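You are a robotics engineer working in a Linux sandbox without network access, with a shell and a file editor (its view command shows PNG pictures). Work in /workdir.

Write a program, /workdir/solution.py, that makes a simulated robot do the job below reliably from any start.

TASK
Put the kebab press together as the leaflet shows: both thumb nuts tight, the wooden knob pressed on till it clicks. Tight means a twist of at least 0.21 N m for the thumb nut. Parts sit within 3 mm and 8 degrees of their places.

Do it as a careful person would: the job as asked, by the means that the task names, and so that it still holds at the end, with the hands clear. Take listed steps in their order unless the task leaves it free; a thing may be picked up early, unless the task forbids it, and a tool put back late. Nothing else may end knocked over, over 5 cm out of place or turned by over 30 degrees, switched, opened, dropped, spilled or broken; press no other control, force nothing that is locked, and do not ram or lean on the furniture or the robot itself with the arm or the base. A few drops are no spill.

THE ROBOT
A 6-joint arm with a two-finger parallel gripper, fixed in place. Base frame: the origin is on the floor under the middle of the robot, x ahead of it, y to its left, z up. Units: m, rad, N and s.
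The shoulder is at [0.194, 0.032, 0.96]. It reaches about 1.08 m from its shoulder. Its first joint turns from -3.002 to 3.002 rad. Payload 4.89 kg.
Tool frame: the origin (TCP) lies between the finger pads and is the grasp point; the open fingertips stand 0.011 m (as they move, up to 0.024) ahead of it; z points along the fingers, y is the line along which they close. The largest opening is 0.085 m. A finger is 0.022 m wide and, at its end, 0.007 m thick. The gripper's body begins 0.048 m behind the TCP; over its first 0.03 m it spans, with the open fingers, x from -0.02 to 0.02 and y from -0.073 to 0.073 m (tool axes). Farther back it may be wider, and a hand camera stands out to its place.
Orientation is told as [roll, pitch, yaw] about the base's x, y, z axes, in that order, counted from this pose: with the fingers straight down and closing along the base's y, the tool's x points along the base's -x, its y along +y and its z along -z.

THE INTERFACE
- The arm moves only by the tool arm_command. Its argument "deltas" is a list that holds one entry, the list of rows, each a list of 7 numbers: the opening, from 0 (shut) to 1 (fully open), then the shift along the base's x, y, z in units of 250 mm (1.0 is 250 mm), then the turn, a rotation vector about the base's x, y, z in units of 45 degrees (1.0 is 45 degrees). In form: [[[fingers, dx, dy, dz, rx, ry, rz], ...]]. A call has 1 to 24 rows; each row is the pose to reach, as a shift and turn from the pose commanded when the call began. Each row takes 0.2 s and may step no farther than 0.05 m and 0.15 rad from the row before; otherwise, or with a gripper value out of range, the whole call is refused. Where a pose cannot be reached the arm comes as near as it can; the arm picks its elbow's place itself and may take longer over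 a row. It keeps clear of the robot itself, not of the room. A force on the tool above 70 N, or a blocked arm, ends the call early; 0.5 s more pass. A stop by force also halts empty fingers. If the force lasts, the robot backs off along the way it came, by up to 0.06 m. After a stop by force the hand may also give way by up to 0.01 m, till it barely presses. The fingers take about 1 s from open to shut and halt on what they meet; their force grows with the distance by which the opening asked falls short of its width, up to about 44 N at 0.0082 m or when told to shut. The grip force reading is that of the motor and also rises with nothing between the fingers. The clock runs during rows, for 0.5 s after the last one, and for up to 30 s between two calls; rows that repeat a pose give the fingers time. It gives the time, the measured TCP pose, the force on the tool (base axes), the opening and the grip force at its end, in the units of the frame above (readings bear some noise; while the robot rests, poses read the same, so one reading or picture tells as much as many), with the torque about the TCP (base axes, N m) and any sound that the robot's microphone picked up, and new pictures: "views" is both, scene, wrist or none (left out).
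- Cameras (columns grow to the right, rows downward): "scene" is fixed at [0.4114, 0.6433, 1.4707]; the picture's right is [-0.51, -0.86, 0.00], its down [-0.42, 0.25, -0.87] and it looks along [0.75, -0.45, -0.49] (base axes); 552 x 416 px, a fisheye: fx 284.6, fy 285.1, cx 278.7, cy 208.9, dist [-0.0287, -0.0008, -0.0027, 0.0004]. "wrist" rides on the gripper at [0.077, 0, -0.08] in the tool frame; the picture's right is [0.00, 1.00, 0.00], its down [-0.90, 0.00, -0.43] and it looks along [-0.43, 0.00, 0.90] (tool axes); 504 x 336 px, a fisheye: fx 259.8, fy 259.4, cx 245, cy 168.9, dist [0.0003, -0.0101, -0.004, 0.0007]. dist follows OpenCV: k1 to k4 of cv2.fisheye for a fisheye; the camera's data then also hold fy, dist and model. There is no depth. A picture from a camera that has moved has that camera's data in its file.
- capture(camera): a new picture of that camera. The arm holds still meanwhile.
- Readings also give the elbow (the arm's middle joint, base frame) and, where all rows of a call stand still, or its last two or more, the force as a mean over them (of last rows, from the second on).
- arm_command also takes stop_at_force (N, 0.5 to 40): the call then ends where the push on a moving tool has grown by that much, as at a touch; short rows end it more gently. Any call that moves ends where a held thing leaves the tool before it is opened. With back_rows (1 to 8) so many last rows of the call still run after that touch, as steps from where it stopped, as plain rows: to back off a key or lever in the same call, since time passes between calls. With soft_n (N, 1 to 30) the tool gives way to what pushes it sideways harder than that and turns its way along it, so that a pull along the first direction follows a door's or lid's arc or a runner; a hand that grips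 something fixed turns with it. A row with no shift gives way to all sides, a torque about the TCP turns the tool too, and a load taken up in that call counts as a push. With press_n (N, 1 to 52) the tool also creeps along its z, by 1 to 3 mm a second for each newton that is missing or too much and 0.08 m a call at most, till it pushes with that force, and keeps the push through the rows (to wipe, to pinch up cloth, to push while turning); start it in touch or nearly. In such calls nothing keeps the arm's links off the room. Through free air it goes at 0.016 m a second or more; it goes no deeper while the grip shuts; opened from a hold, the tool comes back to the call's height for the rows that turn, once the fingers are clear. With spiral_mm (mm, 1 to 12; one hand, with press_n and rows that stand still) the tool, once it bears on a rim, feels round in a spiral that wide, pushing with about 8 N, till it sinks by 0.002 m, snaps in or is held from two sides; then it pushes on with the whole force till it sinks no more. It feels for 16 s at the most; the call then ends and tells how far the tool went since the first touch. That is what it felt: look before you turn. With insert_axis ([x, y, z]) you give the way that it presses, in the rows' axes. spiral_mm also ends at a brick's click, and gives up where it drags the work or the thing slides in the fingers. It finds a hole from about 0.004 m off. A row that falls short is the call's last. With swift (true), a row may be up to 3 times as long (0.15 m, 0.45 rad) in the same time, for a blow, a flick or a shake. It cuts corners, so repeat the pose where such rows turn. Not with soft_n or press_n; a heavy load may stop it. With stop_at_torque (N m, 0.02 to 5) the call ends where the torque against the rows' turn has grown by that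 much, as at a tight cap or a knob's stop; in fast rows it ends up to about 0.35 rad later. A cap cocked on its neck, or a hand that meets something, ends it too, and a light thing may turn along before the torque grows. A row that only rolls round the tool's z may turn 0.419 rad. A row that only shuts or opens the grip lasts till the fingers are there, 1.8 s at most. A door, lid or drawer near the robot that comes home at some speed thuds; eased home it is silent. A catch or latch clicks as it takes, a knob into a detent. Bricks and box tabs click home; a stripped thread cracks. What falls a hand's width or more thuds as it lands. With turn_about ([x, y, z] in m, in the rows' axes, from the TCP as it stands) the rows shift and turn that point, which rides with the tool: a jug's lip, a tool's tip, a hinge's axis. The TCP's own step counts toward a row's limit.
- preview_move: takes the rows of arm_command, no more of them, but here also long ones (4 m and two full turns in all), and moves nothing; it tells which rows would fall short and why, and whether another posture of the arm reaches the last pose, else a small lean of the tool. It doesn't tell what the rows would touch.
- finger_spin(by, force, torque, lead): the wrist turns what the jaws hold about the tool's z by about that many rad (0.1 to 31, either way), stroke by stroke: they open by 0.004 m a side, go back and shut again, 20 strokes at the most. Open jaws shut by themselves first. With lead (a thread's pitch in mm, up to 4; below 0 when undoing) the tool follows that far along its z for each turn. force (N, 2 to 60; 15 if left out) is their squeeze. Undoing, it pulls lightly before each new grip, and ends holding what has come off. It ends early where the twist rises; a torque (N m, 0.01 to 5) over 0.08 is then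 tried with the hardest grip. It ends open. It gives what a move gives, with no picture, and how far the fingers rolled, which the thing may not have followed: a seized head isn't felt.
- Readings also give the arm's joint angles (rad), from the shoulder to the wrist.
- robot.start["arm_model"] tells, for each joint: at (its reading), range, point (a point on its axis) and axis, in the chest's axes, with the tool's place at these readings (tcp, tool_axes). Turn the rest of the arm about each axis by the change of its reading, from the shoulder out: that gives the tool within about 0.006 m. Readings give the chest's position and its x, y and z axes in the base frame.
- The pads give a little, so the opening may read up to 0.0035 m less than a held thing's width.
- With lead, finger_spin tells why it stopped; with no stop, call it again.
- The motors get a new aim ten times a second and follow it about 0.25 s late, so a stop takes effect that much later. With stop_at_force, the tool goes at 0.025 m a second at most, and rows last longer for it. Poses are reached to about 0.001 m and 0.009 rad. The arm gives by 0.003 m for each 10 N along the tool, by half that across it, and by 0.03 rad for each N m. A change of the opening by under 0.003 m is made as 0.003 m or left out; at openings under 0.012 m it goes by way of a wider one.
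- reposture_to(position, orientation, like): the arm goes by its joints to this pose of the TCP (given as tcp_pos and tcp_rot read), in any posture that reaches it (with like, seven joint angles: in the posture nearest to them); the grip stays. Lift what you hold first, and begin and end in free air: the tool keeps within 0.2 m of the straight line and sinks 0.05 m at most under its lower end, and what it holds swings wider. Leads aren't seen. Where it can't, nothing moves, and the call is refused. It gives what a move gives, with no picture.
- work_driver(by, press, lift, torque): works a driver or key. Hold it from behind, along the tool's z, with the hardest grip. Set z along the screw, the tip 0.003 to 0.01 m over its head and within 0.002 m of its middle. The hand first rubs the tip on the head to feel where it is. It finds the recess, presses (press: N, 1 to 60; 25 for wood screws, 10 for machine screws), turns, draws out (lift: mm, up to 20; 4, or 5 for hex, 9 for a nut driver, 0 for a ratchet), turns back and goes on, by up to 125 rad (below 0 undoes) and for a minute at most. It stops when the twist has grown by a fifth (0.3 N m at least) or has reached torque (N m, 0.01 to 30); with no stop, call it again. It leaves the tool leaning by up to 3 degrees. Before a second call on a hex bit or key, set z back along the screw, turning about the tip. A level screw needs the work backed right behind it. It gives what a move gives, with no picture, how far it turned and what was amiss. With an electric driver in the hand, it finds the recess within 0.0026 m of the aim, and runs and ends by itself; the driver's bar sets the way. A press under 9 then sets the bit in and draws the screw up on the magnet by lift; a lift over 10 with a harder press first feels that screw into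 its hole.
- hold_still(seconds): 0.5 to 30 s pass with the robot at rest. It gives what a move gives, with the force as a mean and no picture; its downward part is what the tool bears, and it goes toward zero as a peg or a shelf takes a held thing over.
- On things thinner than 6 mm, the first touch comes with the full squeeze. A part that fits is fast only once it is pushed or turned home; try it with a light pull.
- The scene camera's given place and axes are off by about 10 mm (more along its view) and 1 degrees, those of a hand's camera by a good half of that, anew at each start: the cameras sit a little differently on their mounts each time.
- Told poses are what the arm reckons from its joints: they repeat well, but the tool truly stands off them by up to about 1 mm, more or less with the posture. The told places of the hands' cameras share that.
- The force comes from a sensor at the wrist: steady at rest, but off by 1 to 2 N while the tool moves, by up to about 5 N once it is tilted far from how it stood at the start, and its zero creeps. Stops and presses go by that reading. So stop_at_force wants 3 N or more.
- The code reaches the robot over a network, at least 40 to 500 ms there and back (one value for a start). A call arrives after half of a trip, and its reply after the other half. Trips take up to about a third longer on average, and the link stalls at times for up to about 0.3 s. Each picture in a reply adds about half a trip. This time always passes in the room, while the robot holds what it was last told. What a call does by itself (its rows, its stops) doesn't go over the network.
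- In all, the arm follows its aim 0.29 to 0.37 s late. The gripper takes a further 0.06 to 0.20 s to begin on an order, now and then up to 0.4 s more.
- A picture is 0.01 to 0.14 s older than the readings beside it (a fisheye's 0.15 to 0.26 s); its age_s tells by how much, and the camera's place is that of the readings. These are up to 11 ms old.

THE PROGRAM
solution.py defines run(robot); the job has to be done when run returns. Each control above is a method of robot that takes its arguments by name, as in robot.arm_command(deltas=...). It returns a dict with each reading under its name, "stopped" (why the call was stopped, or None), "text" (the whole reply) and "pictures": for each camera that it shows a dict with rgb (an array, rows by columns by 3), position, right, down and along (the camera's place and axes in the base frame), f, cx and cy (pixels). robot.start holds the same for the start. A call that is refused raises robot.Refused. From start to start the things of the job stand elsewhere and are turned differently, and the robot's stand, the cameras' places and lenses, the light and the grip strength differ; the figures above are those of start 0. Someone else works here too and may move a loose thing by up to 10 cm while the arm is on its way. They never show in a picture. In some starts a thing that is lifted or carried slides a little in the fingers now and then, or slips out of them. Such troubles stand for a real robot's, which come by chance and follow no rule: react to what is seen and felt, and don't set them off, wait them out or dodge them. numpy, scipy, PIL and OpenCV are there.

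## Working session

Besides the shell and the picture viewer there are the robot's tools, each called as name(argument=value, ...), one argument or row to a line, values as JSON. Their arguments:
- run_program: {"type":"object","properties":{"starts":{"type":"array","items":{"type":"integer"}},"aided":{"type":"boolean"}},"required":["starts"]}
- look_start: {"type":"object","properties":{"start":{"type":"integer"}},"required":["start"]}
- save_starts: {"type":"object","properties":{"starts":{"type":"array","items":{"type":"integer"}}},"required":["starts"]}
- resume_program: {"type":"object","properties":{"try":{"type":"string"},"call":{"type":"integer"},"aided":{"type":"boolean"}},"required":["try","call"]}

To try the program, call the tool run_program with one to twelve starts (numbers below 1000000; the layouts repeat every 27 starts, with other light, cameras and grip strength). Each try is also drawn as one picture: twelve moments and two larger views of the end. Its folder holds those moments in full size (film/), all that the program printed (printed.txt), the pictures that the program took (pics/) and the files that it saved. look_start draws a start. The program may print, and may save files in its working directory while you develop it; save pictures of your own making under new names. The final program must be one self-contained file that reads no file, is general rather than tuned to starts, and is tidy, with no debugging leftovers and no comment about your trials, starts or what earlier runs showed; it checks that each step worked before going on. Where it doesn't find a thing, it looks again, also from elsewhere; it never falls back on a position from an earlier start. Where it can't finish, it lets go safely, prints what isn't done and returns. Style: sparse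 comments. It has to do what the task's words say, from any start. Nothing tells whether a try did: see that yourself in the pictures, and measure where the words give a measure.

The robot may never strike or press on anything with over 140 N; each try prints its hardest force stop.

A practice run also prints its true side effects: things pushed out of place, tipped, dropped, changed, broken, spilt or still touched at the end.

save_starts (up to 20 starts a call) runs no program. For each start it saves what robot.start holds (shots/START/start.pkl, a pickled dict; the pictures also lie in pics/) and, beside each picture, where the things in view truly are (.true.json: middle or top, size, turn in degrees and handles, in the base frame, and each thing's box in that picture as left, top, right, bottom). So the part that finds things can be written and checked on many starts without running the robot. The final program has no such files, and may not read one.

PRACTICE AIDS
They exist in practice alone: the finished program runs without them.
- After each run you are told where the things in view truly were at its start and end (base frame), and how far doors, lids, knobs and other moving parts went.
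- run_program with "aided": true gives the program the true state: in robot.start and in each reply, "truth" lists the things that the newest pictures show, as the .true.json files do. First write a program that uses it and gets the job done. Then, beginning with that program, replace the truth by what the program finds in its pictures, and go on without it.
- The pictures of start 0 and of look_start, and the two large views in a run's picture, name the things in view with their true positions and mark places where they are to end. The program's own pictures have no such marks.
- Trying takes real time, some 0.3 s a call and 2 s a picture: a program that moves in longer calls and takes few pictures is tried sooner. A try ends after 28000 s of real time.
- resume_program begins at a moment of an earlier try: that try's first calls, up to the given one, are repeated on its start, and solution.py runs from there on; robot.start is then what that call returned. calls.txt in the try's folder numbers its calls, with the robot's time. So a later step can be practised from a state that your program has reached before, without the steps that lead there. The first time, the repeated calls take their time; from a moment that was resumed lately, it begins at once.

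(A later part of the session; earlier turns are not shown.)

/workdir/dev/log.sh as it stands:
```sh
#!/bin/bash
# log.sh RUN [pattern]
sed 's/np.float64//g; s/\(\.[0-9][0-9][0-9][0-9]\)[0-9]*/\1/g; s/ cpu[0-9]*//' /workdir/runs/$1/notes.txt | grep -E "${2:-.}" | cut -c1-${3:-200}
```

run_program(
  starts=[102,103,104,105,106,107],
  aided=true,
)

```text
start 102: the program ran to its end; ended at 3195 s after 881 calls; force stops 0; side effects: none; picture: runs/034_start102/film.png
truly, at the start (base frame, m): press stand middle [0.693, -0.269, 0.849], turned -24.0 degrees; steel dish middle [0.484, -0.272, 0.764], turned -135.0 degrees; black spacer middle [0.792, 0.033, 0.781], turned 178.0 degrees; black spacer middle [0.521, -0.018, 0.781], turned 168.0 degrees; wide yoke middle [0.726, -0.011, 0.772], turned -88.0 degrees; brass nozzle middle [0.54, -0.437, 0.78], turned -88.0 degrees; steel barrel middle [0.776, -0.441, 0.789], turned -118.0 degrees; white piston middle [0.745, -0.541, 0.814], turned -92.0 degrees; red crossbar middle [0.631, -0.014, 0.773], turned -88.0 degrees; green collar middle [0.465, -0.049, 0.76], turned -109.0 degrees; thumb nut middle [0.616, -0.513, 0.76], turned -85.0 degrees; thumb nut middle [0.627, -0.577, 0.76], turned 13.0 degrees; wooden knob middle [0.485, -0.632, 0.77], turned 35.0 degrees; white nozzle holder middle [0.54, -0.437, 0.765], turned -88.0 degrees
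truly, at the end (base frame, m): press stand middle [0.693, -0.269, 0.849], turned -24.0 degrees; steel dish middle [0.691, -0.27, 0.782], turned -118.0 degrees; black spacer middle [0.758, -0.299, 0.799], turned 148.0 degrees; black spacer middle [0.627, -0.24, 0.799], turned 134.0 degrees; wide yoke middle [0.693, -0.269, 0.834], turned 156.0 degrees; steel barrel middle [0.692, -0.27, 0.877], turned -114.0 degrees; white piston middle [0.692, -0.269, 0.914], turned -29.0 degrees; red crossbar middle [0.693, -0.269, 0.922], turned 156.0 degrees; green collar middle [0.465, -0.049, 0.76], turned -109.0 degrees; thumb nut middle [0.627, -0.24, 0.937], turned -20.0 degrees; thumb nut middle [0.627, -0.577, 0.76], turned 13.0 degrees; wooden knob middle [0.484, -0.632, 0.77], turned 35.0 degrees; blue prep board middle [0.635, -0.274, 0.746], turned -88.0 degrees; white nozzle holder middle [0.54, -0.438, 0.765], turned -88.0 degrees
Mishap: the spacer slipped.
Mishap: the nozzle does not go in.
Mishap: the piston slipped.
Mishap: the piston is no longer there.
Mishap: the thumb nut slipped.
Mishap: the thumb nut is not on its seat.
Mishap: the thumb nut is not on its seat.
Mishap: the thumb nut is not on its seat.
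Mishap: the thumb nut is not on its seat.
Mishap: the thumb nut is not on its seat.
Mishap: the thumb nut is not on its seat.
Not done: thumb nut, thumb nut, collar, knob

start 103: the program ran to its end; ended at 1126 s after 324 calls; force stops 0; side effects: none; picture: runs/034_start103/film.png
truly, at the start (base frame, m): press stand middle [0.763, -0.207, 0.849], turned -92.0 degrees; steel dish middle [0.621, -0.203, 0.764], turned -92.0 degrees; black spacer middle [0.577, 0.162, 0.781], turned -27.0 degrees; black spacer middle [0.68, 0.104, 0.781], turned 142.0 degrees; wide yoke middle [0.84, 0.051, 0.772], turned -92.0 degrees; brass nozzle middle [0.628, -0.364, 0.78], turned -92.0 degrees; steel barrel middle [0.883, -0.314, 0.789], turned -167.0 degrees; white piston middle [0.801, -0.54, 0.814], turned -16.0 degrees; red crossbar middle [0.745, 0.053, 0.773], turned -92.0 degrees; green collar middle [0.608, -0.009, 0.76], turned 90.0 degrees; thumb nut middle [0.717, -0.515, 0.76], turned -62.0 degrees; thumb nut middle [0.804, -0.408, 0.76], turned -176.0 degrees; wooden knob middle [0.557, -0.585, 0.77], turned -108.0 degrees; white plate rest middle [0.795, 0.052, 0.759], turned -92.0 degrees; blue prep board middle [0.733, -0.206, 0.746], turned -92.0 degrees
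truly, at the end (base frame, m): press stand middle [0.763, -0.207, 0.849], turned -92.0 degrees; steel dish middle [0.764, -0.207, 0.782], turned -90.0 degrees; black spacer middle [0.764, -0.135, 0.799], turned -81.0 degrees; wide yoke middle [0.762, -0.208, 0.834], turned -91.0 degrees; steel barrel middle [0.763, -0.208, 0.877], turned -166.0 degrees; white piston middle [0.763, -0.207, 0.914], turned 2.0 degrees; red crossbar middle [0.763, -0.207, 0.922], turned -92.0 degrees; green collar middle [0.763, -0.207, 0.937], turned 74.0 degrees; thumb nut middle [0.765, -0.135, 0.937], turned 141.0 degrees; thumb nut middle [0.761, -0.279, 0.937], turned -97.0 degrees; wooden knob middle [0.763, -0.207, 0.983], turned -78.0 degrees; blue prep board middle [0.733, -0.206, 0.746], turned -92.0 degrees; leaflet middle [1.057, -0.173, 0.873], turned -97.0 degrees; white nozzle holder middle [0.628, -0.364, 0.765], turned -92.0 degrees
Mishap: the piston slipped.

start 104: the program ran to its end; ended at 2235 s after 663 calls; force stops 0; side effects: none; picture: runs/034_start104/film.png
truly, at the start (base frame, m): press stand middle [0.705, -0.15, 0.849], turned -90.0 degrees; steel dish middle [0.563, -0.15, 0.764], turned -90.0 degrees; black spacer middle [0.772, -0.012, 0.781], turned 147.0 degrees; black spacer middle [0.841, -0.013, 0.781], turned -111.0 degrees; wide yoke middle [0.775, 0.11, 0.772], turned -90.0 degrees; brass nozzle middle [0.575, -0.31, 0.78], turned -90.0 degrees; steel barrel middle [0.842, -0.441, 0.789], turned 102.0 degrees; white piston middle [0.832, -0.342, 0.814], turned 141.0 degrees; red crossbar middle [0.68, 0.11, 0.773], turned -90.0 degrees; green collar middle [0.496, 0.1, 0.756], turned 100.0 degrees; thumb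 nut middle [0.637, -0.354, 0.76], turned -95.0 degrees; thumb nut middle [0.576, -0.411, 0.76], turned 91.0 degrees; wooden knob middle [0.548, -0.543, 0.77], turned -10.0 degrees; white nozzle holder middle [0.575, -0.31, 0.765], turned -90.0 degrees; blue prep board middle [0.675, -0.15, 0.746], turned -90.0 degrees
truly, at the end (base frame, m): press stand middle [0.705, -0.15, 0.849], turned -90.0 degrees; steel dish middle [0.704, -0.151, 0.782], turned -93.0 degrees; black spacer middle [0.705, -0.078, 0.799], turned -14.0 degrees; wide yoke middle [0.705, -0.15, 0.834], turned -90.0 degrees; steel barrel middle [0.704, -0.151, 0.877], turned 115.0 degrees; white piston middle [0.704, -0.15, 0.914], turned 156.0 degrees; red crossbar middle [0.704, -0.15, 0.922], turned -90.0 degrees; green collar middle [0.705, -0.15, 0.937], turned 42.0 degrees; thumb nut middle [0.705, -0.222, 0.937], turned 28.0 degrees; thumb nut middle [0.705, -0.078, 0.937], turned -114.0 degrees; wooden knob middle [0.704, -0.15, 0.983], turned 28.0 degrees; blue prep board middle [0.675, -0.15, 0.746], turned -90.0 degrees; white nozzle holder middle [0.575, -0.31, 0.765], turned -90.0 degrees; leaflet middle [1.017, -0.167, 0.873], turned -101.0 degrees
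Mishap: the spacer slipped.
Mishap: the arm was stopped in row 15: the held thing left the tool.
Mishap: the spacer slipped.
Mishap: the spacer slipped.
Mishap: the thumb nut slipped.
Mishap: the thumb nut slipped.
Mishap: the knob slipped.

start 105: the program ran to its end; ended at 1684 s after 440 calls; force stops 0; side effects: none; picture: runs/034_start105/film.png
truly, at the start (base frame, m): press stand middle [0.753, -0.26, 0.849], turned -91.0 degrees; steel dish middle [0.611, -0.257, 0.764], turned -91.0 degrees; black spacer middle [0.666, 0.023, 0.781], turned 4.0 degrees; black spacer middle [0.643, -0.097, 0.781], turned -128.0 degrees; wide yoke middle [0.828, -0.002, 0.772], turned -91.0 degrees; brass nozzle middle [0.62, -0.418, 0.78], turned -91.0 degrees; steel barrel middle [0.75, -0.418, 0.789], turned 35.0 degrees; white piston middle [0.795, -0.596, 0.814], turned 126.0 degrees; red crossbar middle [0.733, 0.0, 0.773], turned -91.0 degrees; green collar middle [0.548, -0.063, 0.756], turned 28.0 degrees; thumb nut middle [0.791, -0.491, 0.76], turned -173.0 degrees; thumb nut middle [0.859, -0.421, 0.76], turned -64.0 degrees; wooden knob middle [0.579, -0.612, 0.77], turned 91.0 degrees
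truly, at the end (base frame, m): press stand middle [0.753, -0.26, 0.849], turned -91.0 degrees; steel dish middle [0.752, -0.259, 0.782], turned -90.0 degrees; black spacer middle [0.751, -0.332, 0.799], turned -128.0 degrees; wide yoke middle [0.753, -0.26, 0.834], turned -91.0 degrees; steel barrel middle [0.753, -0.259, 0.877], turned 21.0 degrees; white piston middle [0.753, -0.259, 0.914], turned 140.0 degrees; red crossbar middle [0.754, -0.26, 0.922], turned -91.0 degrees; green collar middle [0.754, -0.26, 0.937], turned -47.0 degrees; thumb nut middle [0.755, -0.188, 0.937], turned -152.0 degrees; thumb nut middle [0.752, -0.332, 0.937], turned 41.0 degrees; wooden knob middle [0.753, -0.259, 0.983], turned 120.0 degrees; blue prep board middle [0.723, -0.26, 0.746], turned -91.0 degrees; white nozzle holder middle [0.62, -0.417, 0.765], turned -91.0 degrees; leaflet middle [1.082, -0.256, 0.873], turned -93.0 degrees
Mishap: the nozzle slipped.
Mishap: the thumb nut slipped.
Mishap: the thumb nut slipped.

start 106: the program ran to its end; ended at 1404 s after 428 calls; force stops 0; side effects: none; picture: runs/034_start106/film.png
truly, at the start (base frame, m): press stand middle [0.767, -0.293, 0.849], turned -58.0 degrees; steel dish middle [0.535, -0.349, 0.764], turned 30.0 degrees; black spacer middle [0.507, -0.175, 0.781], turned -13.0 degrees; black spacer middle [0.625, 0.053, 0.781], turned -70.0 degrees; wide yoke middle [0.775, -0.04, 0.772], turned -90.0 degrees; brass nozzle middle [0.575, -0.46, 0.78], turned -90.0 degrees; steel barrel middle [0.689, -0.481, 0.789], turned -3.0 degrees; white piston middle [0.789, -0.484, 0.814], turned 157.0 degrees; red crossbar middle [0.68, -0.04, 0.773], turned -90.0 degrees; green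 collar middle [0.607, -0.241, 0.76], turned 6.0 degrees; thumb nut middle [0.575, -0.55, 0.76], turned -90.0 degrees; thumb nut middle [0.6, -0.609, 0.76], turned -157.0 degrees; wooden knob middle [0.7, -0.661, 0.77], turned 86.0 degrees; white plate rest middle [0.73, -0.04, 0.759], turned -90.0 degrees
truly, at the end (base frame, m): press stand middle [0.767, -0.293, 0.849], turned -58.0 degrees; steel dish middle [0.768, -0.292, 0.782], turned -54.0 degrees; black spacer middle [0.729, -0.231, 0.799], turned -28.0 degrees; black spacer middle [0.806, -0.353, 0.799], turned -124.0 degrees; wide yoke middle [0.767, -0.292, 0.834], turned 122.0 degrees; steel barrel middle [0.768, -0.292, 0.877], turned 14.0 degrees; white piston middle [0.767, -0.293, 0.914], turned 174.0 degrees; red crossbar middle [0.767, -0.292, 0.922], turned 122.0 degrees; green collar middle [0.767, -0.292, 0.937], turned -9.0 degrees; thumb nut middle [0.729, -0.232, 0.937], turned 27.0 degrees; thumb nut middle [0.806, -0.353, 0.937], turned -169.0 degrees; wooden knob middle [0.767, -0.293, 0.983], turned -81.0 degrees; leaflet middle [1.022, -0.262, 0.873], turned -99.0 degrees; blue prep board middle [0.675, -0.3, 0.746], turned -90.0 degrees
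Mishap: the arm fell short.
Mishap: the thumb nut slipped.
Mishap: the knob slipped.

start 107: the program ran to its end; ended at 4136 s after 1170 calls; force stops 0; side effects: none; picture: runs/034_start107/film.png
truly, at the start (base frame, m): press stand middle [0.805, -0.15, 0.849], turned -90.0 degrees; steel dish middle [0.651, -0.181, 0.764], turned -144.0 degrees; black spacer middle [0.987, 0.061, 0.753], turned 93.0 degrees; black spacer middle [0.709, 0.063, 0.781], turned 167.0 degrees; wide yoke middle [0.875, 0.11, 0.772], turned -90.0 degrees; brass nozzle middle [0.675, -0.31, 0.78], turned -90.0 degrees; steel barrel middle [0.793, -0.342, 0.789], turned 20.0 degrees; white piston middle [0.94, -0.203, 0.814], turned -150.0 degrees; red crossbar middle [0.78, 0.11, 0.773], turned -90.0 degrees; green collar middle [0.676, 0.126, 0.76], turned 127.0 degrees; thumb nut middle [0.881, -0.394, 0.76], turned -90.0 degrees; thumb nut middle [0.769, -0.436, 0.76], turned 172.0 degrees; wooden knob middle [1.012, -0.417, 0.758], turned 116.0 degrees; white plate rest middle [0.83, 0.11, 0.759], turned -90.0 degrees
truly, at the end (base frame, m): press stand middle [0.805, -0.15, 0.849], turned -90.0 degrees; steel dish middle [0.803, -0.15, 0.782], turned 137.0 degrees; black spacer middle [0.804, -0.221, 0.799], turned 128.0 degrees; wide yoke middle [0.805, -0.15, 0.834], turned -90.0 degrees; steel barrel middle [0.804, -0.148, 0.877], turned 34.0 degrees; white piston middle [0.804, -0.149, 0.914], turned -151.0 degrees; red crossbar middle [0.804, -0.149, 0.922], turned -90.0 degrees; green collar middle [0.804, -0.15, 0.937], turned 79.0 degrees; thumb nut middle [0.805, -0.222, 0.937], turned 179.0 degrees; thumb nut middle [0.805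, -0.078, 0.937], turned 9.0 degrees; wooden knob middle [0.972, -0.12, 0.758], turned 13.0 degrees; leaflet middle [1.116, -0.167, 0.873], turned -84.0 degrees; blue prep board middle [0.775, -0.15, 0.746], turned -90.0 degrees; white nozzle holder middle [0.675, -0.31, 0.765], turned -90.0 degrees; white plate rest middle [0.83, 0.11, 0.759], turned -90.0 degrees
Mishap: the dish slipped.
Mishap: the arm was stopped in row 7: the held thing left the tool.
Mishap: the barrel slipped.
Mishap: the crossbar slipped.
Mishap: there is no good grip on the crossbar.
Mishap: there is no good grip on the crossbar.
Mishap: the arm was stopped in row 7: the held thing left the tool.
Mishap: the knob slipped.
Mishap: the knob is not on its seat.
Mishap: there is no good grip on the knob.
Mishap: there is no good grip on the knob.
Mishap: there is no good grip on the knob.
Mishap: there is no good grip on the knob.
Mishap: there is no good grip on the knob.
Not done: knob
```

```bash
cd /workdir/dev; ./log.sh 034_start102 . 220 | sed -n '/== thumb nut/,$p' | head -120
```

```text
[429 1349s] == thumb nut [0.  0.1 0. ]
[431 1356s] confirm 0.48 thumb nut [ 0.6152 -0.5118  0.76  ] t0 err[-0.8  1.2 -0. ] tt0
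[434 1362s] gripped 0.0291 [ 0.0019 -0.2768  0.1779] [-1.  -0.7  1. ]
[435 1364s] bias 0.37 [ 0.   0.4 -0.  -0.2 -0.7 -0. ] thumb nut [ 0.6154 -0.5114  0.7604] t0 err[-0.6  0.6  0.4] tt1
[437 1369s] DROP thumb nut [ 0.6349 -0.2916  1.0212]
[439 1374s] TROUBLE the thumb nut slipped 
[461 1438s] confirm 0.43 stand [ 0.6922 -0.2685  0.849 ] t0 err[-0.8  0.5 -0. ] tt0
[461 1438s] confirm 0.43 stand [ 0.6922 -0.2684  0.849 ] t0 err[-0.8  0.6 -0. ] tt0
[467 1460s] confirm 0.42 stand [ 0.692  -0.2684  0.849 ] t0 err[-1.   0.6  0. ] tt0
[467 1460s] confirm 0.42 stand [ 0.692  -0.2684  0.849 ] t0 err[-1.   0.6 -0. ] tt0
[467 1460s] confirm 0.12 thumb nut [ 0.626 -0.239  0.941] t0 err[ 67. 171. 165.] tt132
[467 1460s] confirm 0.51 collar [ 0.4645 -0.0477  0.76  ] t0 err[-0.5  1.3  0. ] tt0
[467 1460s] confirm 0.5 thumb nut [ 0.6259 -0.5755  0.76  ] t0 err[-1.1  1.5  0. ] tt0
[467 1460s] confirm 0.46 knob [ 0.4832 -0.6317  0.77  ] t0 err[-0.8  0.3  0. ] tt0
[467 1460s] locate 0.3 thumb nut [ 0.5569 -0.4109  0.767 ] t0 err[-2.1 -0.9 -9. ] tt132
[467 1460s] locate 0.3 thumb nut [ 0.5569 -0.4109  0.767 ] t0 err[-2.1 -0.9 -9. ] tt132
[476 1516s] seek 0.32 thumb nut [ 0.5567 -0.4114  0.7669] t12 err[-2.3 -1.4 -9.1] tt132
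[484 1543s] locate 0.34 thumb nut [ 0.5561 -0.4123  0.7735] t44 err[-2.9 -2.3 -2.5] tt132
[496 1590s] locate 0.34 thumb nut [ 0.5561 -0.4123  0.7735] t44 err[-2.9 -2.3 -2.5] tt132
[506 1626s] locate 0.34 thumb nut [ 0.5561 -0.4123  0.7735] t44 err[-2.9 -2.3 -2.5] tt132
[514 1650s] seek 0.22 thumb nut [ 0.9672 -0.837   0.7545] t90 err[ 340.2 -260.    -5.5] tt0
[520 1680s] locate 0.34 thumb nut [ 0.5561 -0.4123  0.7735] t44 err[-2.9 -2.3 -2.5] tt132
[530 1722s] locate 0.34 thumb nut [ 0.5561 -0.4123  0.7735] t44 err[-2.9 -2.3 -2.5] tt132
[540 1752s] seek 0.2 thumb nut [ 0.8708 -0.7962  0.7545] t90 err[ 243.8 -219.2   -5.5] tt0
[550 1800s] locate 0.34 thumb nut [ 0.5561 -0.4123  0.7735] t44 err[-2.9 -2.3 -2.5] tt132
[550 1800s] move over [ 0.6597 -0.4329  0.752 ] 1.0 [0.19 0.35 0.  ]
[553 1827s] confirm 0.36 thumb nut [ 0.5564 -0.4124  0.7735] t44 err[-2.6 -2.4 -2.5] tt132
[556 1834s] gripped 0.0291 [ 0.2687 -0.2397  0.2371] [-0.1  0.2  0.8]
[557 1835s] bias 0.18 [-0.5  0.6 -0.3 -0.8  2.3  0.2] thumb nut [ 0.556  -0.4115  0.7738] t44 err[-2.  -1.5 -2.2] tt133
[560 1843s] held SLID 0.42 0.48 [ -1.6    0.     2.4    0.   -18.75   0.  ] thumb nut [ 0.6619 -0.4319  0.7783] t1 err[ 0.9  0.1 -5.7] tt177
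[562 1846s] held  0.5 0.5 [ 0.2  0.  -0.2  0.   0.   0. ] thumb nut [ 0.6593 -0.4331  0.7797] t0 err[ 1.3  0.9 -5.3] tt176
[565 1854s] == thumb nut [0.  0.1 0. ]
[567 1858s] confirm 0.33 thumb nut [ 0.6555 -0.4326  0.76  ] t0 err[-2.5  0.4 -0. ] tt180
[570 1864s] gripped 0.0289 [ 0.3874  0.2049 -0.6219] [-1.   0.   0.4]
[571 1866s] bias 0.19 [-0.1  0.8 -0.2  1.8  0.1  0. ] thumb nut [ 0.6552 -0.4321  0.761 ] t0 err[-1.8 -0.1  1. ] tt180
[574 1874s] held SLID 0.38 0.44 [-0.2   0.    0.    0.    6.25  0.  ] thumb nut [ 0.6261 -0.2393  0.9661] t0 err[-1.9 -1.3  1.1] tt180
[576 1878s] held  0.42 0.44 [ 0.    0.    0.2   0.   31.25  0.  ] thumb nut [ 0.6261 -0.2393  0.9661] t0 err[-1.9 -1.3  1.1] tt180
[576 1878s] red 70 0.94
[578 1881s] entry 194 at 195.4 off [-0.1671 -0.1999] F[-0.5, -0.5, 0.0] M[0.04, -0.09, -0.01] w0.0289 stopped in row 4: touch 
[579 1886s] SPIRAL 185.7 [-0.608  -1.8902] F[-0.9, -0.6, 0.2] M[0.06, -0.18, -0.02] w0.0289 stopped in row 2: it sank and bears again, or is held from two sides; the commanded pose is now the measured one 
[580 1888s] down at 185.7 F[-1.1, -0.5, 0.0] M[-0.03, -0.13, -0.03] w0.0289 stopped in row 2: touch 
[581 1919s] spin 0.9628 10.001 F[-0.4, -0.3, 0.2] M[0.05, -0.05, -0.03] w0.0445  
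[582 1920s] nut at 179.0 0.34 thumb nut [ 0.6262 -0.2393  0.939 ] t0 err[-0.8  0.7 -4. ] tt180
[584 1972s] spin 0.9582 10.001 F[-0.7, 0.2, -0.3] M[-0.01, -0.1, -0.04] w0.0445  
[585 1973s] nut at 177.0 0.36 thumb nut [ 0.6262 -0.2393  0.937 ] t0 err[-0.8  0.7 -4. ] tt180
[587 2016s] spin 0.9568 10.001 F[-0.3, 0.1, -0.5] M[0.01, -0.05, -0.03] w0.0445  
[588 2018s] nut at 175.5 0.32 thumb nut [ 0.6262 -0.2393  0.9355] t0 err[-0.8  0.7 -3.5] tt180
[590 2057s] spin 0.9547 7.453 F[-0.4, 0.1, -0.3] M[0.0, -0.05, -0.04] w0.0445 the twist at the wrist rose to the torque asked for 
[591 2059s] nut at 174.0 0.31 thumb nut [ 0.6262 -0.2393  0.934 ] t0 err[-0.8  0.7 -3. ] tt180
[593 2062s] confirm 0.35 thumb nut [ 0.6262 -0.239   0.934 ] t0 err[-0.8  1.  -3. ] tt180
[593 2062s] DOUBT [-0.0993  0.2705]
[600 2079s] confirm 0.4 thumb nut [ 0.6259 -0.239   0.934 ] t0 err[-1.1  1.  -3. ] tt180
[600 2079s] free 0.42 [-0.1203  0.1834 -3.5996] thumb nut [ 0.626  -0.2391  0.9334] t1 err[-1.   0.9 -3.6] tt180
[600 2079s] TROUBLE the thumb nut is not on its seat 
[619 2141s] confirm 0.4 stand [ 0.6921 -0.2685  0.849 ] t0 err[-0.9  0.5 -0. ] tt0
[619 2141s] confirm 0.4 stand [ 0.6921 -0.2685  0.849 ] t0 err[-0.9  0.5  0. ] tt0
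[625 2166s] confirm 0.4 stand [ 0.692  -0.2685  0.849 ] t0 err[-1.   0.5  0. ] tt0
[625 2166s] confirm 0.4 stand [ 0.692  -0.2685  0.849 ] t0 err[-1.   0.5  0. ] tt0
[625 2166s] confirm 0.18 thumb nut [ 0.6271 -0.2387  0.944 ] t0 err[0.1 1.3 7. ] tt180
[625 2166s] confirm 0.52 collar [ 0.4646 -0.0476  0.76  ] t0 err[-0.4  1.4  0. ] tt0
[625 2166s] confirm 0.48 thumb nut [ 0.626  -0.5756  0.76  ] t0 err[-1.   1.4  0. ] tt0
[625 2166s] confirm 0.44 knob [ 0.4832 -0.6317  0.77  ] t0 err[-0.8  0.3  0. ] tt0
[625 2166s] locate 0.29 thumb nut [ 0.6262 -0.2394  0.937 ] t180 err[-0.8  0.6  0. ] tt180
[625 2166s] locate 0.29 thumb nut [ 0.6262 -0.2394  0.937 ] t180 err[-0.8  0.6  0. ] tt180
[636 2229s] seek 0.28 thumb nut [ 0.6262 -0.2392  0.937 ] t180 err[-0.8  0.8  0. ] tt180
[642 2256s] locate 0.37 thumb nut [ 0.6262 -0.2391  0.9337] t3 err[-0.8  0.9 -3.3] tt180
[645 2282s] spin 0.9572 0.017 F[-0.5, -0.5, -0.1] M[0.1, -0.08, -0.04] w0.0455 the twist at the wrist rose to the torque asked for 
[646 2283s] nut at 174.0 0.34 thumb nut [ 0.6262 -0.2392  0.934 ] t0 err[-0.8  0.8 -3. ] tt180
[648 2287s] confirm 0.42 thumb nut [ 0.6258 -0.2395  0.934 ] t0 err[-1.2  0.5 -3. ] tt180
[648 2287s] DOUBT [-0.3027 -0.413 ]
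[656 2308s] confirm 0.41 thumb nut [ 0.6259 -0.2392  0.934 ] t0 err[-1.1  0.8 -3. ] tt180
[656 2308s] free 0.43 [-0.1593 -0.0108 -3.4921] thumb nut [ 0.6261 -0.2392  0.9335] t1 err[-0.9  0.8 -3.5] tt180
[656 2308s] TROUBLE the thumb nut is not on its seat 
[676 2370s] confirm 0.4 stand [ 0.6921 -0.2683  0.849 ] t0 err[-0.9  0.7  0. ] tt0
[676 2370s] confirm 0.4 stand [ 0.6921 -0.2683  0.849 ] t0 err[-0.9  0.7 -0. ] tt0
[682 2396s] confirm 0.4 stand [ 0.692  -0.2684  0.849 ] t0 err[-1.   0.6  0. ] tt0
[682 2396s] confirm 0.4 stand [ 0.692  -0.2685  0.849 ] t0 err[-1.   0.5  0. ] tt0
[682 2396s] confirm 0.18 thumb nut [ 0.6266 -0.2391  0.946 ] t0 err[-0.4  0.9  9. ] tt180
[682 2396s] confirm 0.53 collar [ 0.4645 -0.0475  0.76  ] t0 err[-0.5  1.5  0. ] tt0
[682 2396s] confirm 0.48 thumb nut [ 0.6258 -0.5757  0.76  ] t0 err[-1.2  1.3  0. ] tt0
[682 2396s] confirm 0.45 knob [ 0.4831 -0.6318  0.77  ] t0 err[-0.9  0.2  0. ] tt0
[682 2396s] locate 0.3 thumb nut [ 0.6262 -0.2393  0.937 ] t180 err[-0.8  0.7  0. ] tt180
[682 2396s] locate 0.3 thumb nut [ 0.6262 -0.2393  0.937 ] t180 err[-0.8  0.7  0. ] tt180
[692 2456s] seek 0.27 thumb nut [ 0.626  -0.2389  0.937 ] t180 err[-1.   1.1  0. ] tt180
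[699 2485s] seek 0.15 thumb nut [ 0.8776 -0.7732  0.748 ] t0 err[ 250.6 -196.2  -12. ] tt0
[707 2518s] locate 0.39 thumb nut [ 0.6261 -0.2393  0.9335] t3 err[-0.9  0.7 -3.5] tt180
[711 2549s] spin 0.9577 0.017 F[-0.5, -0.2, -0.7] M[0.04, -0.07, -0.01] w0.0455 the twist at the wrist rose to the torque asked for 
[712 2551s] nut at 174.0 0.31 thumb nut [ 0.6262 -0.2392  0.934 ] t0 err[-0.8  0.8 -3. ] tt180
[714 2554s] confirm 0.39 thumb nut [ 0.6255 -0.2394  0.934 ] t0 err[-1.5  0.6 -3. ] tt180
[714 2554s] DOUBT [-0.4874 -0.4959]
[722 2576s] confirm 0.38 thumb nut [ 0.6263 -0.2391  0.934 ] t0 err[-0.7  0.9 -3. ] tt180
[722 2576s] free 0.42 [ 0.2028 -0.2763 -3.797 ] thumb nut [ 0.6264 -0.2395  0.9332] t1 err[-0.6  0.5 -3.8] tt180
[722 2576s] TROUBLE the thumb nut is not on its seat 
[742 2638s] confirm 0.4 stand [ 0.692  -0.2684  0.849 ] t0 err[-1.   0.6  0. ] tt0
[742 2638s] confirm 0.4 stand [ 0.692  -0.2684  0.849 ] t0 err[-1.   0.6 -0. ] tt0
[748 2663s] confirm 0.41 stand [ 0.692  -0.2684  0.849 ] t0 err[-1.   0.6  0. ] tt0
[748 2663s] confirm 0.41 stand [ 0.692  -0.2684  0.849 ] t0 err[-1.   0.6  0. ] tt0
[748 2663s] confirm 0.19 thumb nut [ 0.627  -0.2388  0.945 ] t0 err[0.  1.2 8. ] tt180
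[748 2663s] confirm 0.52 collar [ 0.4646 -0.0476  0.76  ] t0 err[-0.4  1.4  0. ] tt0
[748 2663s] confirm 0.48 thumb nut [ 0.626  -0.5756  0.76  ] t0 err[-1.   1.4  0. ] tt0
[748 2663s] confirm 0.41 knob [ 0.4831 -0.6318  0.77  ] t0 err[-0.9  0.2  0. ] tt0
[748 2663s] locate 0.3 thumb nut [ 0.6264 -0.2387  0.937 ] t180 err[-0.6  1.3  0. ] tt180
[748 2663s] locate 0.3 thumb nut [ 0.6264 -0.2387  0.937 ] t180 err[-0.6  1.3  0. ] tt180
[760 2728s] seek 0.3 thumb nut [ 0.626  -0.2387  0.937 ] t180 err[-1.   1.3  0. ] tt180
[766 2751s] seek 0.16 thumb nut [ 0.784  -0.8051  0.748 ] t0 err[ 157.  -228.1  -12. ] tt0
[774 2784s] locate 0.4 thumb nut [ 0.6259 -0.2392  0.9336] t3 err[-1.1  0.8 -3.4] tt180
[778 2817s] spin 0.9575 0.017 F[-0.3, -0.5, 0.4] M[0.09, -0.07, 0.01] w0.0455 the twist at the wrist rose to the torque asked for 
[779 2818s] nut at 174.0 0.32 thumb nut [ 0.6261 -0.2392  0.934 ] t0 err[-0.9  0.8 -3. ] tt180
[781 2822s] confirm 0.41 thumb nut [ 0.6258 -0.2394  0.934 ] t0 err[-1.2  0.6 -3. ] tt180
[781 2822s] DOUBT [-0.2063 -0.2784]
[789 2843s] confirm 0.38 thumb nut [ 0.626  -0.2391  0.934 ] t0 err[-1.   0.9 -3. ] tt180
[789 2843s] free 0.41 [ 0.0384 -0.149  -3.7616] thumb nut [ 0.6262 -0.2393  0.9332] t1 err[-0.8  0.7 -3.8] tt180
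[789 2843s] TROUBLE the thumb nut is not on its seat 
[808 2902s] confirm 0.4 stand [ 0.692  -0.2683  0.849 ] t0 err[-1.   0.7  0. ] tt0
[808 2902s] confirm 0.41 stand [ 0.692  -0.2683  0.849 ] t0 err[-1.   0.7 -0. ] tt0
[814 2925s] confirm 0.41 stand [ 0.692  -0.2684  0.849 ] t0 err[-1.   0.6 -0. ] tt0
[814 2925s] confirm 0.41 stand [ 0.692  -0.2684  0.849 ] t0 err[-1.   0.6 -0. ] tt0
[814 2925s] confirm 0.19 thumb nut [ 0.6271 -0.2387  0.944 ] t0 err[0.1 1.3 7. ] tt180
[814 2925s] confirm 0.52 collar [ 0.4646 -0.0475  0.76  ] t0 err[-0.4  1.5  0. ] tt0
[814 2925s] confirm 0.48 thumb nut [ 0.6257 -0.5754  0.76  ] t0 err[-1.3  1.6  0. ] tt0
```

```bash
cd /workdir/dev; for s in 102 103 104 105 106 107; do echo "--- $s"; ./log.sh 034_start$s 'DROP|TROUBLE|move over|dragged part|SLID|DOUBT|SPIRAL' 200; done
```

```text
--- 102
[50 196s] held SLID 0.37 0.53 [0.  0.  2.2 0.  0.  0. ] dish [ 0.6927 -0.2671  0.8012] t0 err[ 0.7  1.9 -0.8] tt2
[52 199s] held SLID 0.48 0.54 [-0.4  0.   0.4  0.   0.   0. ] dish [ 0.6924 -0.2689  0.8017] t0 err[ 0.4  2.1 -1.3] tt2
[68 233s] DROP spacer [ 0.6069 -0.1569  0.914 ]
[70 238s] TROUBLE the spacer slipped 
[125 408s] held SLID 0.42 0.47 [-1.4   0.    2.2   0.    6.25  0.  ] spacer [ 0.7577 -0.2965  0.9852] t0 err[ 0.7  1.5 -2.8] tt0
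[146 457s] held SLID 0.25 0.59 [2.2 0.  0.  0.  0.  0. ] yoke [ 0.6896 -0.2678  0.9641] t0 err[-0.4  0.2 -0.9] tt0
[167 501s] held SLID 0.23 0.4 [ -2.8   0.    2.    0.  -12.5   0. ] nozzle [ 0.6957 -0.2677  0.8698] t1 err[ 1.7  0.3 -2.2] tt0
[179 522s] held SLID 0.16 0.41 [-2.4  0.  -2.   0.  37.5  0. ] nozzle [ 0.6942 -0.268   0.8739] t2 err[ 3.2  0.  -3.1] tt3
[181 525s] held SLID 0.37 0.45 [ 0.6   0.   -0.2   0.    6.25  0.  ] nozzle [ 0.6905 -0.2685  0.8724] t1 err[ 2.5  0.5 -2.6] tt1
[191 542s] TROUBLE the nozzle does not go in 
[194 551s] held SLID 0.24 0.45 [-0.8   0.   -1.6   0.   31.25  0.  ] nozzle [ 0.5304 -0.1566  0.7938] t2 err[ 2.4 -0.6 -3.2] tt3
[234 692s] held SLID 0.42 0.53 [ 1.    0.   -0.4   0.   31.25  0.  ] nozzle [ 0.6907 -0.2695  0.8728] t2 err[-1.3 -0.5  0.8] tt0
[241 711s] SPIRAL 70.3 [-2.4902 -0.628 ] F[-0.6, -0.5, -2.0] M[-0.03, -0.15, 0.02] w0.0499 stopped in row 2: it sank and bears again, or is held from two sides; the commanded pose is now the measured 
[270 777s] DROP piston [ 0.7069 -0.3011  1.0712]
[272 782s] TROUBLE the piston slipped 
[300 886s] TROUBLE the piston is no longer there 
[401 1284s] DOUBT [-2.9645  1.6371]
[418 1328s] held SLID 0.28 0.61 [ 2.   0.  -0.4  0.   0.   0. ] crossbar [ 0.6901 -0.2679  0.9966] t180 err[-0.9  0.1  0.6] tt0
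[437 1369s] DROP thumb nut [ 0.6349 -0.2916  1.0212]
[439 1374s] TROUBLE the thumb nut slipped 
[550 1800s] move over [ 0.6597 -0.4329  0.752 ] 1.0 [0.19 0.35 0.  ]
[560 1843s] held SLID 0.42 0.48 [ -1.6    0.     2.4    0.   -18.75   0.  ] thumb nut [ 0.6619 -0.4319  0.7783] t1 err[ 0.9  0.1 -5.7] tt177
[574 1874s] held SLID 0.38 0.44 [-0.2   0.    0.    0.    6.25  0.  ] thumb nut [ 0.6261 -0.2393  0.9661] t0 err[-1.9 -1.3  1.1] tt180
[579 1886s] SPIRAL 185.7 [-0.608  -1.8902] F[-0.9, -0.6, 0.2] M[0.06, -0.18, -0.02] w0.0289 stopped in row 2: it sank and bears again, or is held from two sides; the commanded pose is now the measured
[593 2062s] DOUBT [-0.0993  0.2705]
[600 2079s] TROUBLE the thumb nut is not on its seat 
[648 2287s] DOUBT [-0.3027 -0.413 ]
[656 2308s] TROUBLE the thumb nut is not on its seat 
[714 2554s] DOUBT [-0.4874 -0.4959]
[722 2576s] TROUBLE the thumb nut is not on its seat 
[781 2822s] DOUBT [-0.2063 -0.2784]
[789 2843s] TROUBLE the thumb nut is not on its seat 
[826 2994s] DOUBT [-0.3484 -0.1206]
[833 3014s] TROUBLE the thumb nut is not on its seat 
[871 3170s] DOUBT [-0.34   -0.1686]
[879 3191s] TROUBLE the thumb nut is not on its seat 
--- 103
[57 180s] held SLID 0.49 0.57 [-0.2   0.    0.8   0.    6.25  0.  ] spacer [ 0.7619 -0.2791  0.9863] t0 err[ 0.9 -0.1 -0.7] tt1
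[103 279s] SPIRAL 85.7 [-1.2148  0.9318] F[-0.2, 0.1, -1.2] M[-0.08, -0.03, 0.04] w0.0580 stopped in row 2: it sank and bears again, or is held from two sides; the commanded pose is now the measured o
[122 323s] SPIRAL 60.0 [-2.0045  0.0358] F[-0.1, 0.4, -1.4] M[-0.05, -0.03, 0.03] w0.0496 stopped in row 2: it sank and bears again, or is held from two sides; the commanded pose is now the measured o
[149 377s] DROP piston [ 0.8146 -0.4617  0.9257]
[151 380s] TROUBLE the piston slipped 
[250 805s] held SLID 0.3 0.41 [-1.4   0.    0.6   0.   43.75  0.  ] thumb nut [ 0.7674 -0.1348  0.9653] t3 err[ 2.4  0.2 -0.7] tt1
--- 104
[54 174s] DROP spacer [ 0.7659 -0.0583  0.9287]
[56 178s] TROUBLE the spacer slipped 
[109 365s] TROUBLE the arm was stopped in row 15: the held thing left the tool 
[161 523s] move over [ 0.7433 -0.4506  0.7639] 0.2674 [0.08 0.11 0.  ]
[189 588s] DROP spacer [ 0.7363 -0.3216  0.85  ]
[191 593s] TROUBLE the spacer slipped 
[232 729s] TROUBLE the spacer slipped 
[277 877s] held SLID 0.3 0.39 [-1.4   0.    2.2   0.    6.25  0.  ] spacer [ 0.7038 -0.0821  0.9859] t180 err[-1.2 -3.1  0.9] tt0
[284 895s] SPIRAL 83.4 [-0.5403 -1.4715] F[-1.9, 1.1, 0.4] M[-0.03, -0.23, 0.19] w0.0248  
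[317 962s] held SLID 0.32 0.38 [-2.4  0.   2.8  0.   0.   0. ] nozzle [ 0.7069 -0.1527  0.8687] t0 err[ 1.9 -2.7 -3.3] tt0
[329 979s] held SLID 0.34 0.41 [-1.    0.    0.4   0.    6.25  0.  ] nozzle [ 0.7058 -0.1512  0.8713] t0 err[ 2.8 -4.2 -4.7] tt4
[336 1003s] SPIRAL 55.7 [ 2.8694 -3.9794] F[0.1, 0.7, -2.1] M[-0.07, 0.0, 0.02] w0.0493 stopped in row 2: it sank and bears again, or is held from two sides; the commanded pose is now the measured one
[353 1057s] SPIRAL 87.9 [-1.188 -1.114] F[1.9, -0.8, 3.1] M[-0.08, -0.18, 0.04] w0.0575  
[399 1152s] DROP thumb nut [ 0.6367 -0.3544  1.0004]
[401 1157s] TROUBLE the thumb nut slipped 
[465 1509s] DROP thumb nut [ 0.63   -0.3279  0.9031]
[467 1512s] TROUBLE the thumb nut slipped 
[540 1900s] held SLID 0.25 0.37 [ -0.4    0.    -1.2    0.   -18.75   0.  ] collar [ 0.7047 -0.1519  0.9976] t1 err[-0.3 -0.9  0.6] tt3
[542 1903s] held SLID 0.35 0.39 [ 0.6  0.  -1.2  0.   0.   0. ] collar [ 0.7047 -0.1515  0.9989] t0 err[-0.3 -0.5  1.9] tt2
[565 1951s] DROP knob [ 0.6651 -0.3419  0.8532]
[567 1956s] TROUBLE the knob slipped 
[611 2117s] move over [ 0.6727 -0.4506  0.7692] 0.2674 [0.87 0.54 0.  ]
[622 2151s] held SLID 0.32 0.51 [-0.8  0.   1.6  0.   0.   0. ] knob [ 0.6548 -0.4507  0.7917] t75 err[-0.2 -0.7 -2.3] tt74
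[644 2206s] held SLID 0.24 0.45 [-0.2  0.   2.4  0.   0.   0. ] knob [ 0.7044 -0.1522  1.0047] t0 err[-0.6 -0.2 -2.3] tt3
--- 105
[95 296s] held SLID 0.47 0.56 [0.2 0.  0.6 0.  0.  0. ] yoke [ 0.7541 -0.26    0.9633] t180 err[ 0.1  1.  -0.7] tt0
[113 335s] DROP nozzle [ 0.6455 -0.3948  0.8568]
[115 340s] TROUBLE the nozzle slipped 
[171 597s] held SLID 0.12 0.39 [-2.6   0.    1.    0.    6.25  0.  ] nozzle [ 0.757  -0.2604  0.8724] t0 err[ 2.  -0.4  0.4] tt1
[173 601s] held SLID 0.38 0.43 [-0.2  0.  -0.4  0.   0.   0. ] nozzle [ 0.7541 -0.2596  0.8722] t0 err[2.1 0.4 0.2] tt1
[180 626s] SPIRAL 70.8 [4.9568 0.3307] F[-0.1, 0.7, 0.3] M[-0.01, -0.03, -0.03] w0.0492 stopped in row 2: it sank and bears again, or is held from two sides; the commanded pose is now the measured one
[244 782s] DROP thumb nut [ 0.8435 -0.4107  0.9017]
[246 786s] TROUBLE the thumb nut slipped 
[308 1142s] DROP thumb nut [ 0.7733 -0.2457  1.0248]
[310 1150s] TROUBLE the thumb nut slipped 
[336 1239s] move over [ 0.6272 -0.1173  0.752 ] 1.0 [0.24 0.22 0.  ]
[393 1579s] held SLID 0.25 0.47 [  1.4   0.    0.    0.  -12.5   0. ] collar [ 0.7545 -0.258   0.9978] t1 err[ 0.5  0.  -0.2] tt3
[419 1645s] held SLID 0.43 0.5 [ 0.    0.    0.8   0.   -6.25  0.  ] knob [ 0.754  -0.2593  1.0063] t0 err[-0.   1.7 -0.7] tt0
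--- 106
[38 142s] DROP dish [ 0.6197 -0.3298  0.832 ]
[40 150s] TROUBLE the arm fell short 
[43 156s] held SLID 0.12 0.15 [-5.2   0.    4.4   0.   -6.25  0.  ] dish [ 0.5769 -0.3447  0.7805] t0 err[ 1.9 17.3 10.5] tt11
[82 276s] held SLID 0.41 0.48 [ 0.6   0.   -0.2   0.    6.25  0.  ] dish [ 0.7665 -0.2901  0.8018] t1 err[ 0.5  0.9 -0.2] tt0
[84 280s] held SLID 0.42 0.48 [ 0.6  0.  -0.6  0.   0.   0. ] dish [ 0.7677 -0.2912  0.8032] t0 err[-0.3  0.8  0.2] tt0
[142 404s] held SLID 0.18 0.26 [ 2.8   0.   -1.6   0.   18.75  0.  ] yoke [ 0.7659 -0.2879  0.965 ] t1 err[-0.1  1.1  2. ] tt0
[163 444s] held SLID 0.32 0.62 [-1.4  0.   0.   0.   0.   0. ] nozzle [ 0.7693 -0.2911  0.8719] t0 err[ 1.3 -0.1  0.9] tt0
[170 465s] SPIRAL 60.2 [ 1.1946 -1.8298] F[-0.2, 0.0, -2.1] M[0.03, -0.01, 0.02] w0.0493 stopped in row 2: it sank and bears again, or is held from two sides; the commanded pose is now the measured on
[184 493s] held SLID 0.41 0.48 [0.  0.  0.6 0.  0.  0. ] barrel [ 0.7685 -0.2923  0.9008] t0 err[-0.5  0.7 -0.2] tt1
[201 527s] held SLID 0.45 0.5 [-0.4  0.  -0.8  0.   0.   0. ] piston [ 0.7693 -0.2905  0.9901] t0 err[0.3 1.5 0.1] tt1
[221 571s] held SLID 0.12 0.23 [ 1.4   0.   -3.4   0.   43.75  0.  ] crossbar [ 0.7671 -0.2904  0.999 ] t3 err[0.1 0.6 4. ] tt0
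[223 574s] held SLID 0.25 0.29 [0.2 0.  0.  0.  0.  0. ] crossbar [ 0.7678 -0.2908  0.9961] t0 err[-0.2  1.2  3.1] tt3
[242 608s] DROP thumb nut [ 0.6147 -0.4992  0.8251]
[244 612s] TROUBLE the thumb nut slipped 
[309 956s] held SLID 0.36 0.5 [-1.4  0.   0.6  0.   0.   0. ] thumb nut [ 0.807  -0.3528  0.965 ] t1 err[ 1.   0.2 -0. ] tt1
[314 967s] SPIRAL 184.5 [ 0.3832 -1.6447] F[-1.4, -0.7, 1.7] M[0.07, -0.04, 0.01] w0.0296 stopped in row 2: it sank and bears again, or is held from two sides; the commanded pose is now the measured o
[360 1224s] DROP knob [ 0.7712 -0.3458  1.0239]
[362 1228s] TROUBLE the knob slipped 
[406 1371s] held SLID 0.33 0.45 [-1.   0.   0.6  0.   0.   0. ] knob [ 0.7694 -0.292   1.0064] t1 err[ 0.4 -0.   0.4] tt2
--- 107
[44 171s] DROP dish [ 0.678  -0.219   0.8557]
[46 175s] TROUBLE the dish slipped 
[90 329s] held SLID 0.27 0.51 [  1.2   0.    2.    0.  -12.5   0. ] dish [ 0.8038 -0.1477  0.8008] t1 err[ 0.8  1.3 -2.2] tt1
[109 373s] held SLID 0.48 0.55 [-0.2  0.   0.6  0.   0.   0. ] spacer [ 0.8049 -0.2205  0.9874] t0 err[-0.1 -0.5 -0.6] tt1
[127 415s] move over [0.7023 0.0111 0.7639] 0.2674 [0.09 0.15 0.  ]
[157 499s] held SLID 0.36 0.43 [-0.6   0.   -0.2   0.    6.25  0.  ] spacer [ 0.8043 -0.0768  0.9868] t1 err[ 0.3  0.2 -0.2] tt179
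[176 539s] TROUBLE the arm was stopped in row 7: the held thing left the tool 
[248 744s] DROP barrel [ 0.7931 -0.3401  1.0259]
[250 750s] TROUBLE the barrel slipped 
[304 911s] held SLID 0.52 0.6 [ 0.8   0.   -0.2   0.    6.25  0.  ] piston [ 0.8038 -0.1502  0.9902] t0 err[ 0.8 -0.2  0.2] tt0
[313 929s] DOUBT [-0.4152  0.925 ]
[328 967s] DROP crossbar [0.7793 0.112  0.9521]
[330 971s] TROUBLE the crossbar slipped 
[368 1116s] dragged part [-0.035  0.     0.   ] F[-1.1, -0.2, 1.3] M[0.03, -0.16, 0.0] w0.0000  
[381 1150s] dragged part [-0.    -0.035  0.   ] F[-2.2, 3.2, 7.0] M[-0.02, -0.13, 0.01] w0.0000  
[394 1185s] dragged part [-0.    -0.035  0.   ] F[-2.1, 3.2, 6.8] M[0.05, -0.03, 0.02] w0.0000  
[407 1219s] dragged part [-0.    -0.035  0.   ] F[-2.4, 3.4, 6.9] M[-0.02, -0.07, -0.01] w0.0000  
[409 1222s] TROUBLE there is no good grip on the crossbar 
[447 1364s] dragged part [-0.    -0.035  0.   ] F[-0.1, 3.1, 6.5] M[0.04, -0.06, 0.0] w0.0000  
[460 1398s] dragged part [-0.    -0.035  0.   ] F[-1.4, 3.6, 6.0] M[-0.06, -0.06, 0.03] w0.0000  
[473 1432s] dragged part [-0.    -0.035  0.   ] F[-2.0, 3.6, 6.6] M[-0.06, -0.06, 0.02] w0.0000  
[486 1465s] dragged part [-0.    -0.035  0.   ] F[-1.6, 3.4, 5.9] M[0.01, -0.13, 0.0] w0.0000  
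[488 1469s] TROUBLE there is no good grip on the crossbar 
[523 1605s] move over [ 0.6754 -0.509   0.752 ] 1.0 [0.59 0.24 0.08]
[593 1938s] held SLID 0.3 0.4 [-1.2  0.   0.4  0.   0.   0. ] thumb nut [ 0.8054 -0.0766  0.9659] t0 err[-0.6 -0.6 -0.1] tt0
[622 2174s] TROUBLE the arm was stopped in row 7: the held thing left the tool 
[659 2308s] held SLID 0.36 0.49 [-0.8   0.    0.2   0.   -6.25  0.  ] collar [ 0.8047 -0.1461  0.9966] t0 err[-0.3  1.9 -0.4] tt1
[678 2355s] move over [ 0.7352 -0.4109  0.775 ] 0.0007 [0.81 0.77 0.  ]
[690 2392s] held SLID 0.27 0.31 [-0.8   0.    1.8   0.    6.25  0.  ] knob [ 0.7354 -0.4308  0.7939] t90 err[ 0.4 -2.8 -0.1] tt90
[692 2395s] held SLID 0.28 0.32 [ 0.2  0.   0.4  0.  12.5  0. ] knob [ 0.7351 -0.4289  0.7947] t91 err[ 0.1 -2.9  0.7] tt89
[710 2445s] DROP knob [ 0.6992 -0.4249  1.0603]
[712 2453s] TROUBLE the knob slipped 
[757 2626s] held SLID 0.28 0.37 [-8.2  0.  12.2  0.   0.   0. ] knob [ 0.8029 -0.1532  0.9941] t0 err[ -1.1  -5.2 -11.9] tt2
[759 2629s] held SLID 0.38 0.43 [0.4 0.  0.8 0.  0.  0. ] knob [ 0.8034 -0.147   1.0065] t0 err[ -1.6  -5.  -11.5] tt1
[767 2643s] DOUBT [0.7675 5.078 ]
[775 2664s] TROUBLE the knob is not on its seat 
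[813 2821s] dragged part [-0.0175 -0.0303  0.    ] F[-0.1, -0.1, 1.1] M[-0.02, 0.03, 0.02] w0.0000  
[825 2867s] dragged part [-0.0247 -0.0247  0.    ] F[-0.8, -0.4, 0.6] M[0.04, -0.1, 0.0] w0.0000  
[838 2917s] dragged part [-0.0247 -0.0247  0.    ] F[0.1, -0.4, 1.0] M[0.03, 0.06, 0.01] w0.0000  
[851 2966s] dragged part [-0.0175 -0.0303  0.    ] F[-0.1, 0.2, 1.1] M[-0.05, 0.01, 0.02] w0.0000  
[853 2969s] TROUBLE there is no good grip on the knob 
[890 3110s] dragged part [-0.0247 -0.0247  0.    ] F[0.1, 0.4, 0.8] M[-0.07, 0.04, 0.0] w0.0000  
[903 3156s] dragged part [-0.0247 -0.0247  0.    ] F[-0.3, -1.0, 1.6] M[0.13, -0.01, 0.04] w0.0000  
[917 3206s] dragged part [-0.0175 -0.0303  0.    ] F[-0.2, -0.2, 1.4] M[0.01, -0.01, 0.01] w0.0000  
[930 3252s] dragged part [-0.0247 -0.0247  0.    ] F[0.0, 0.1, 1.0] M[-0.01, 0.02, -0.01] w0.0000  
[932 3255s] TROUBLE there is no good grip on the knob 
[968 3389s] dragged part [-0.0247 -0.0247  0.    ] F[0.2, -0.1, 1.4] M[0.01, 0.05, 0.01] w0.0000  
[981 3435s] dragged part [-0.0247 -0.0247  0.    ] F[-0.1, -0.3, 1.8] M[0.03, -0.02, 0.01] w0.0000  
[994 3483s] dragged part [-0.0247 -0.0247  0.    ] F[-0.3, 0.1, 1.3] M[-0.02, -0.04, 0.0] w0.0000  
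[1007 3529s] dragged part [-0.0175 -0.0303  0.    ] F[-0.1, -0.2, 1.8] M[0.0, -0.02, -0.01] w0.0000  
[1009 3532s] TROUBLE there is no good grip on the knob 
[1049 3694s] dragged part [-0.0247 -0.0247  0.    ] F[0.7, -0.6, 1.7] M[0.05, 0.09, 0.03] w0.0000  
[1062 3741s] dragged part [-0.0247 -0.0247  0.    ] F[-0.1, -0.9, 1.9] M[0.11, -0.01, 0.03] w0.0000  
[1075 3789s] dragged part [-0.0247 -0.0247  0.    ] F[0.0, -1.1, 1.3] M[0.13, -0.02, 0.01] w0.0000  
[1088 3835s] dragged part [-0.0247 -0.0247  0.    ] F[0.3, -0.8, 1.3] M[0.1, 0.02, 0.01] w0.0000  
[1090 3838s] TROUBLE there is no good grip on the knob 
[1126 3986s] dragged part [-0.0247 -0.0247  0.    ] F[0.3, -0.7, 0.7] M[0.09, 0.02, 0.03] w0.0000  
[1139 4032s] dragged part [-0.0247 -0.0247  0.    ] F[0.3, -0.9, 1.3] M[0.1, 0.04, 0.03] w0.0000  
[1152 4080s] dragged part [-0.0247 -0.0247  0.    ] F[0.3, -0.9, 1.4] M[0.09, 0.05, 0.02] w0.0000  
[1165 4126s] dragged part [-0.0247 -0.0247  0.    ] F[1.2, -0.6, 1.6] M[0.05, 0.17, 0.05] w0.0000  
[1167 4129s] TROUBLE there is no good grip on the knob 
```

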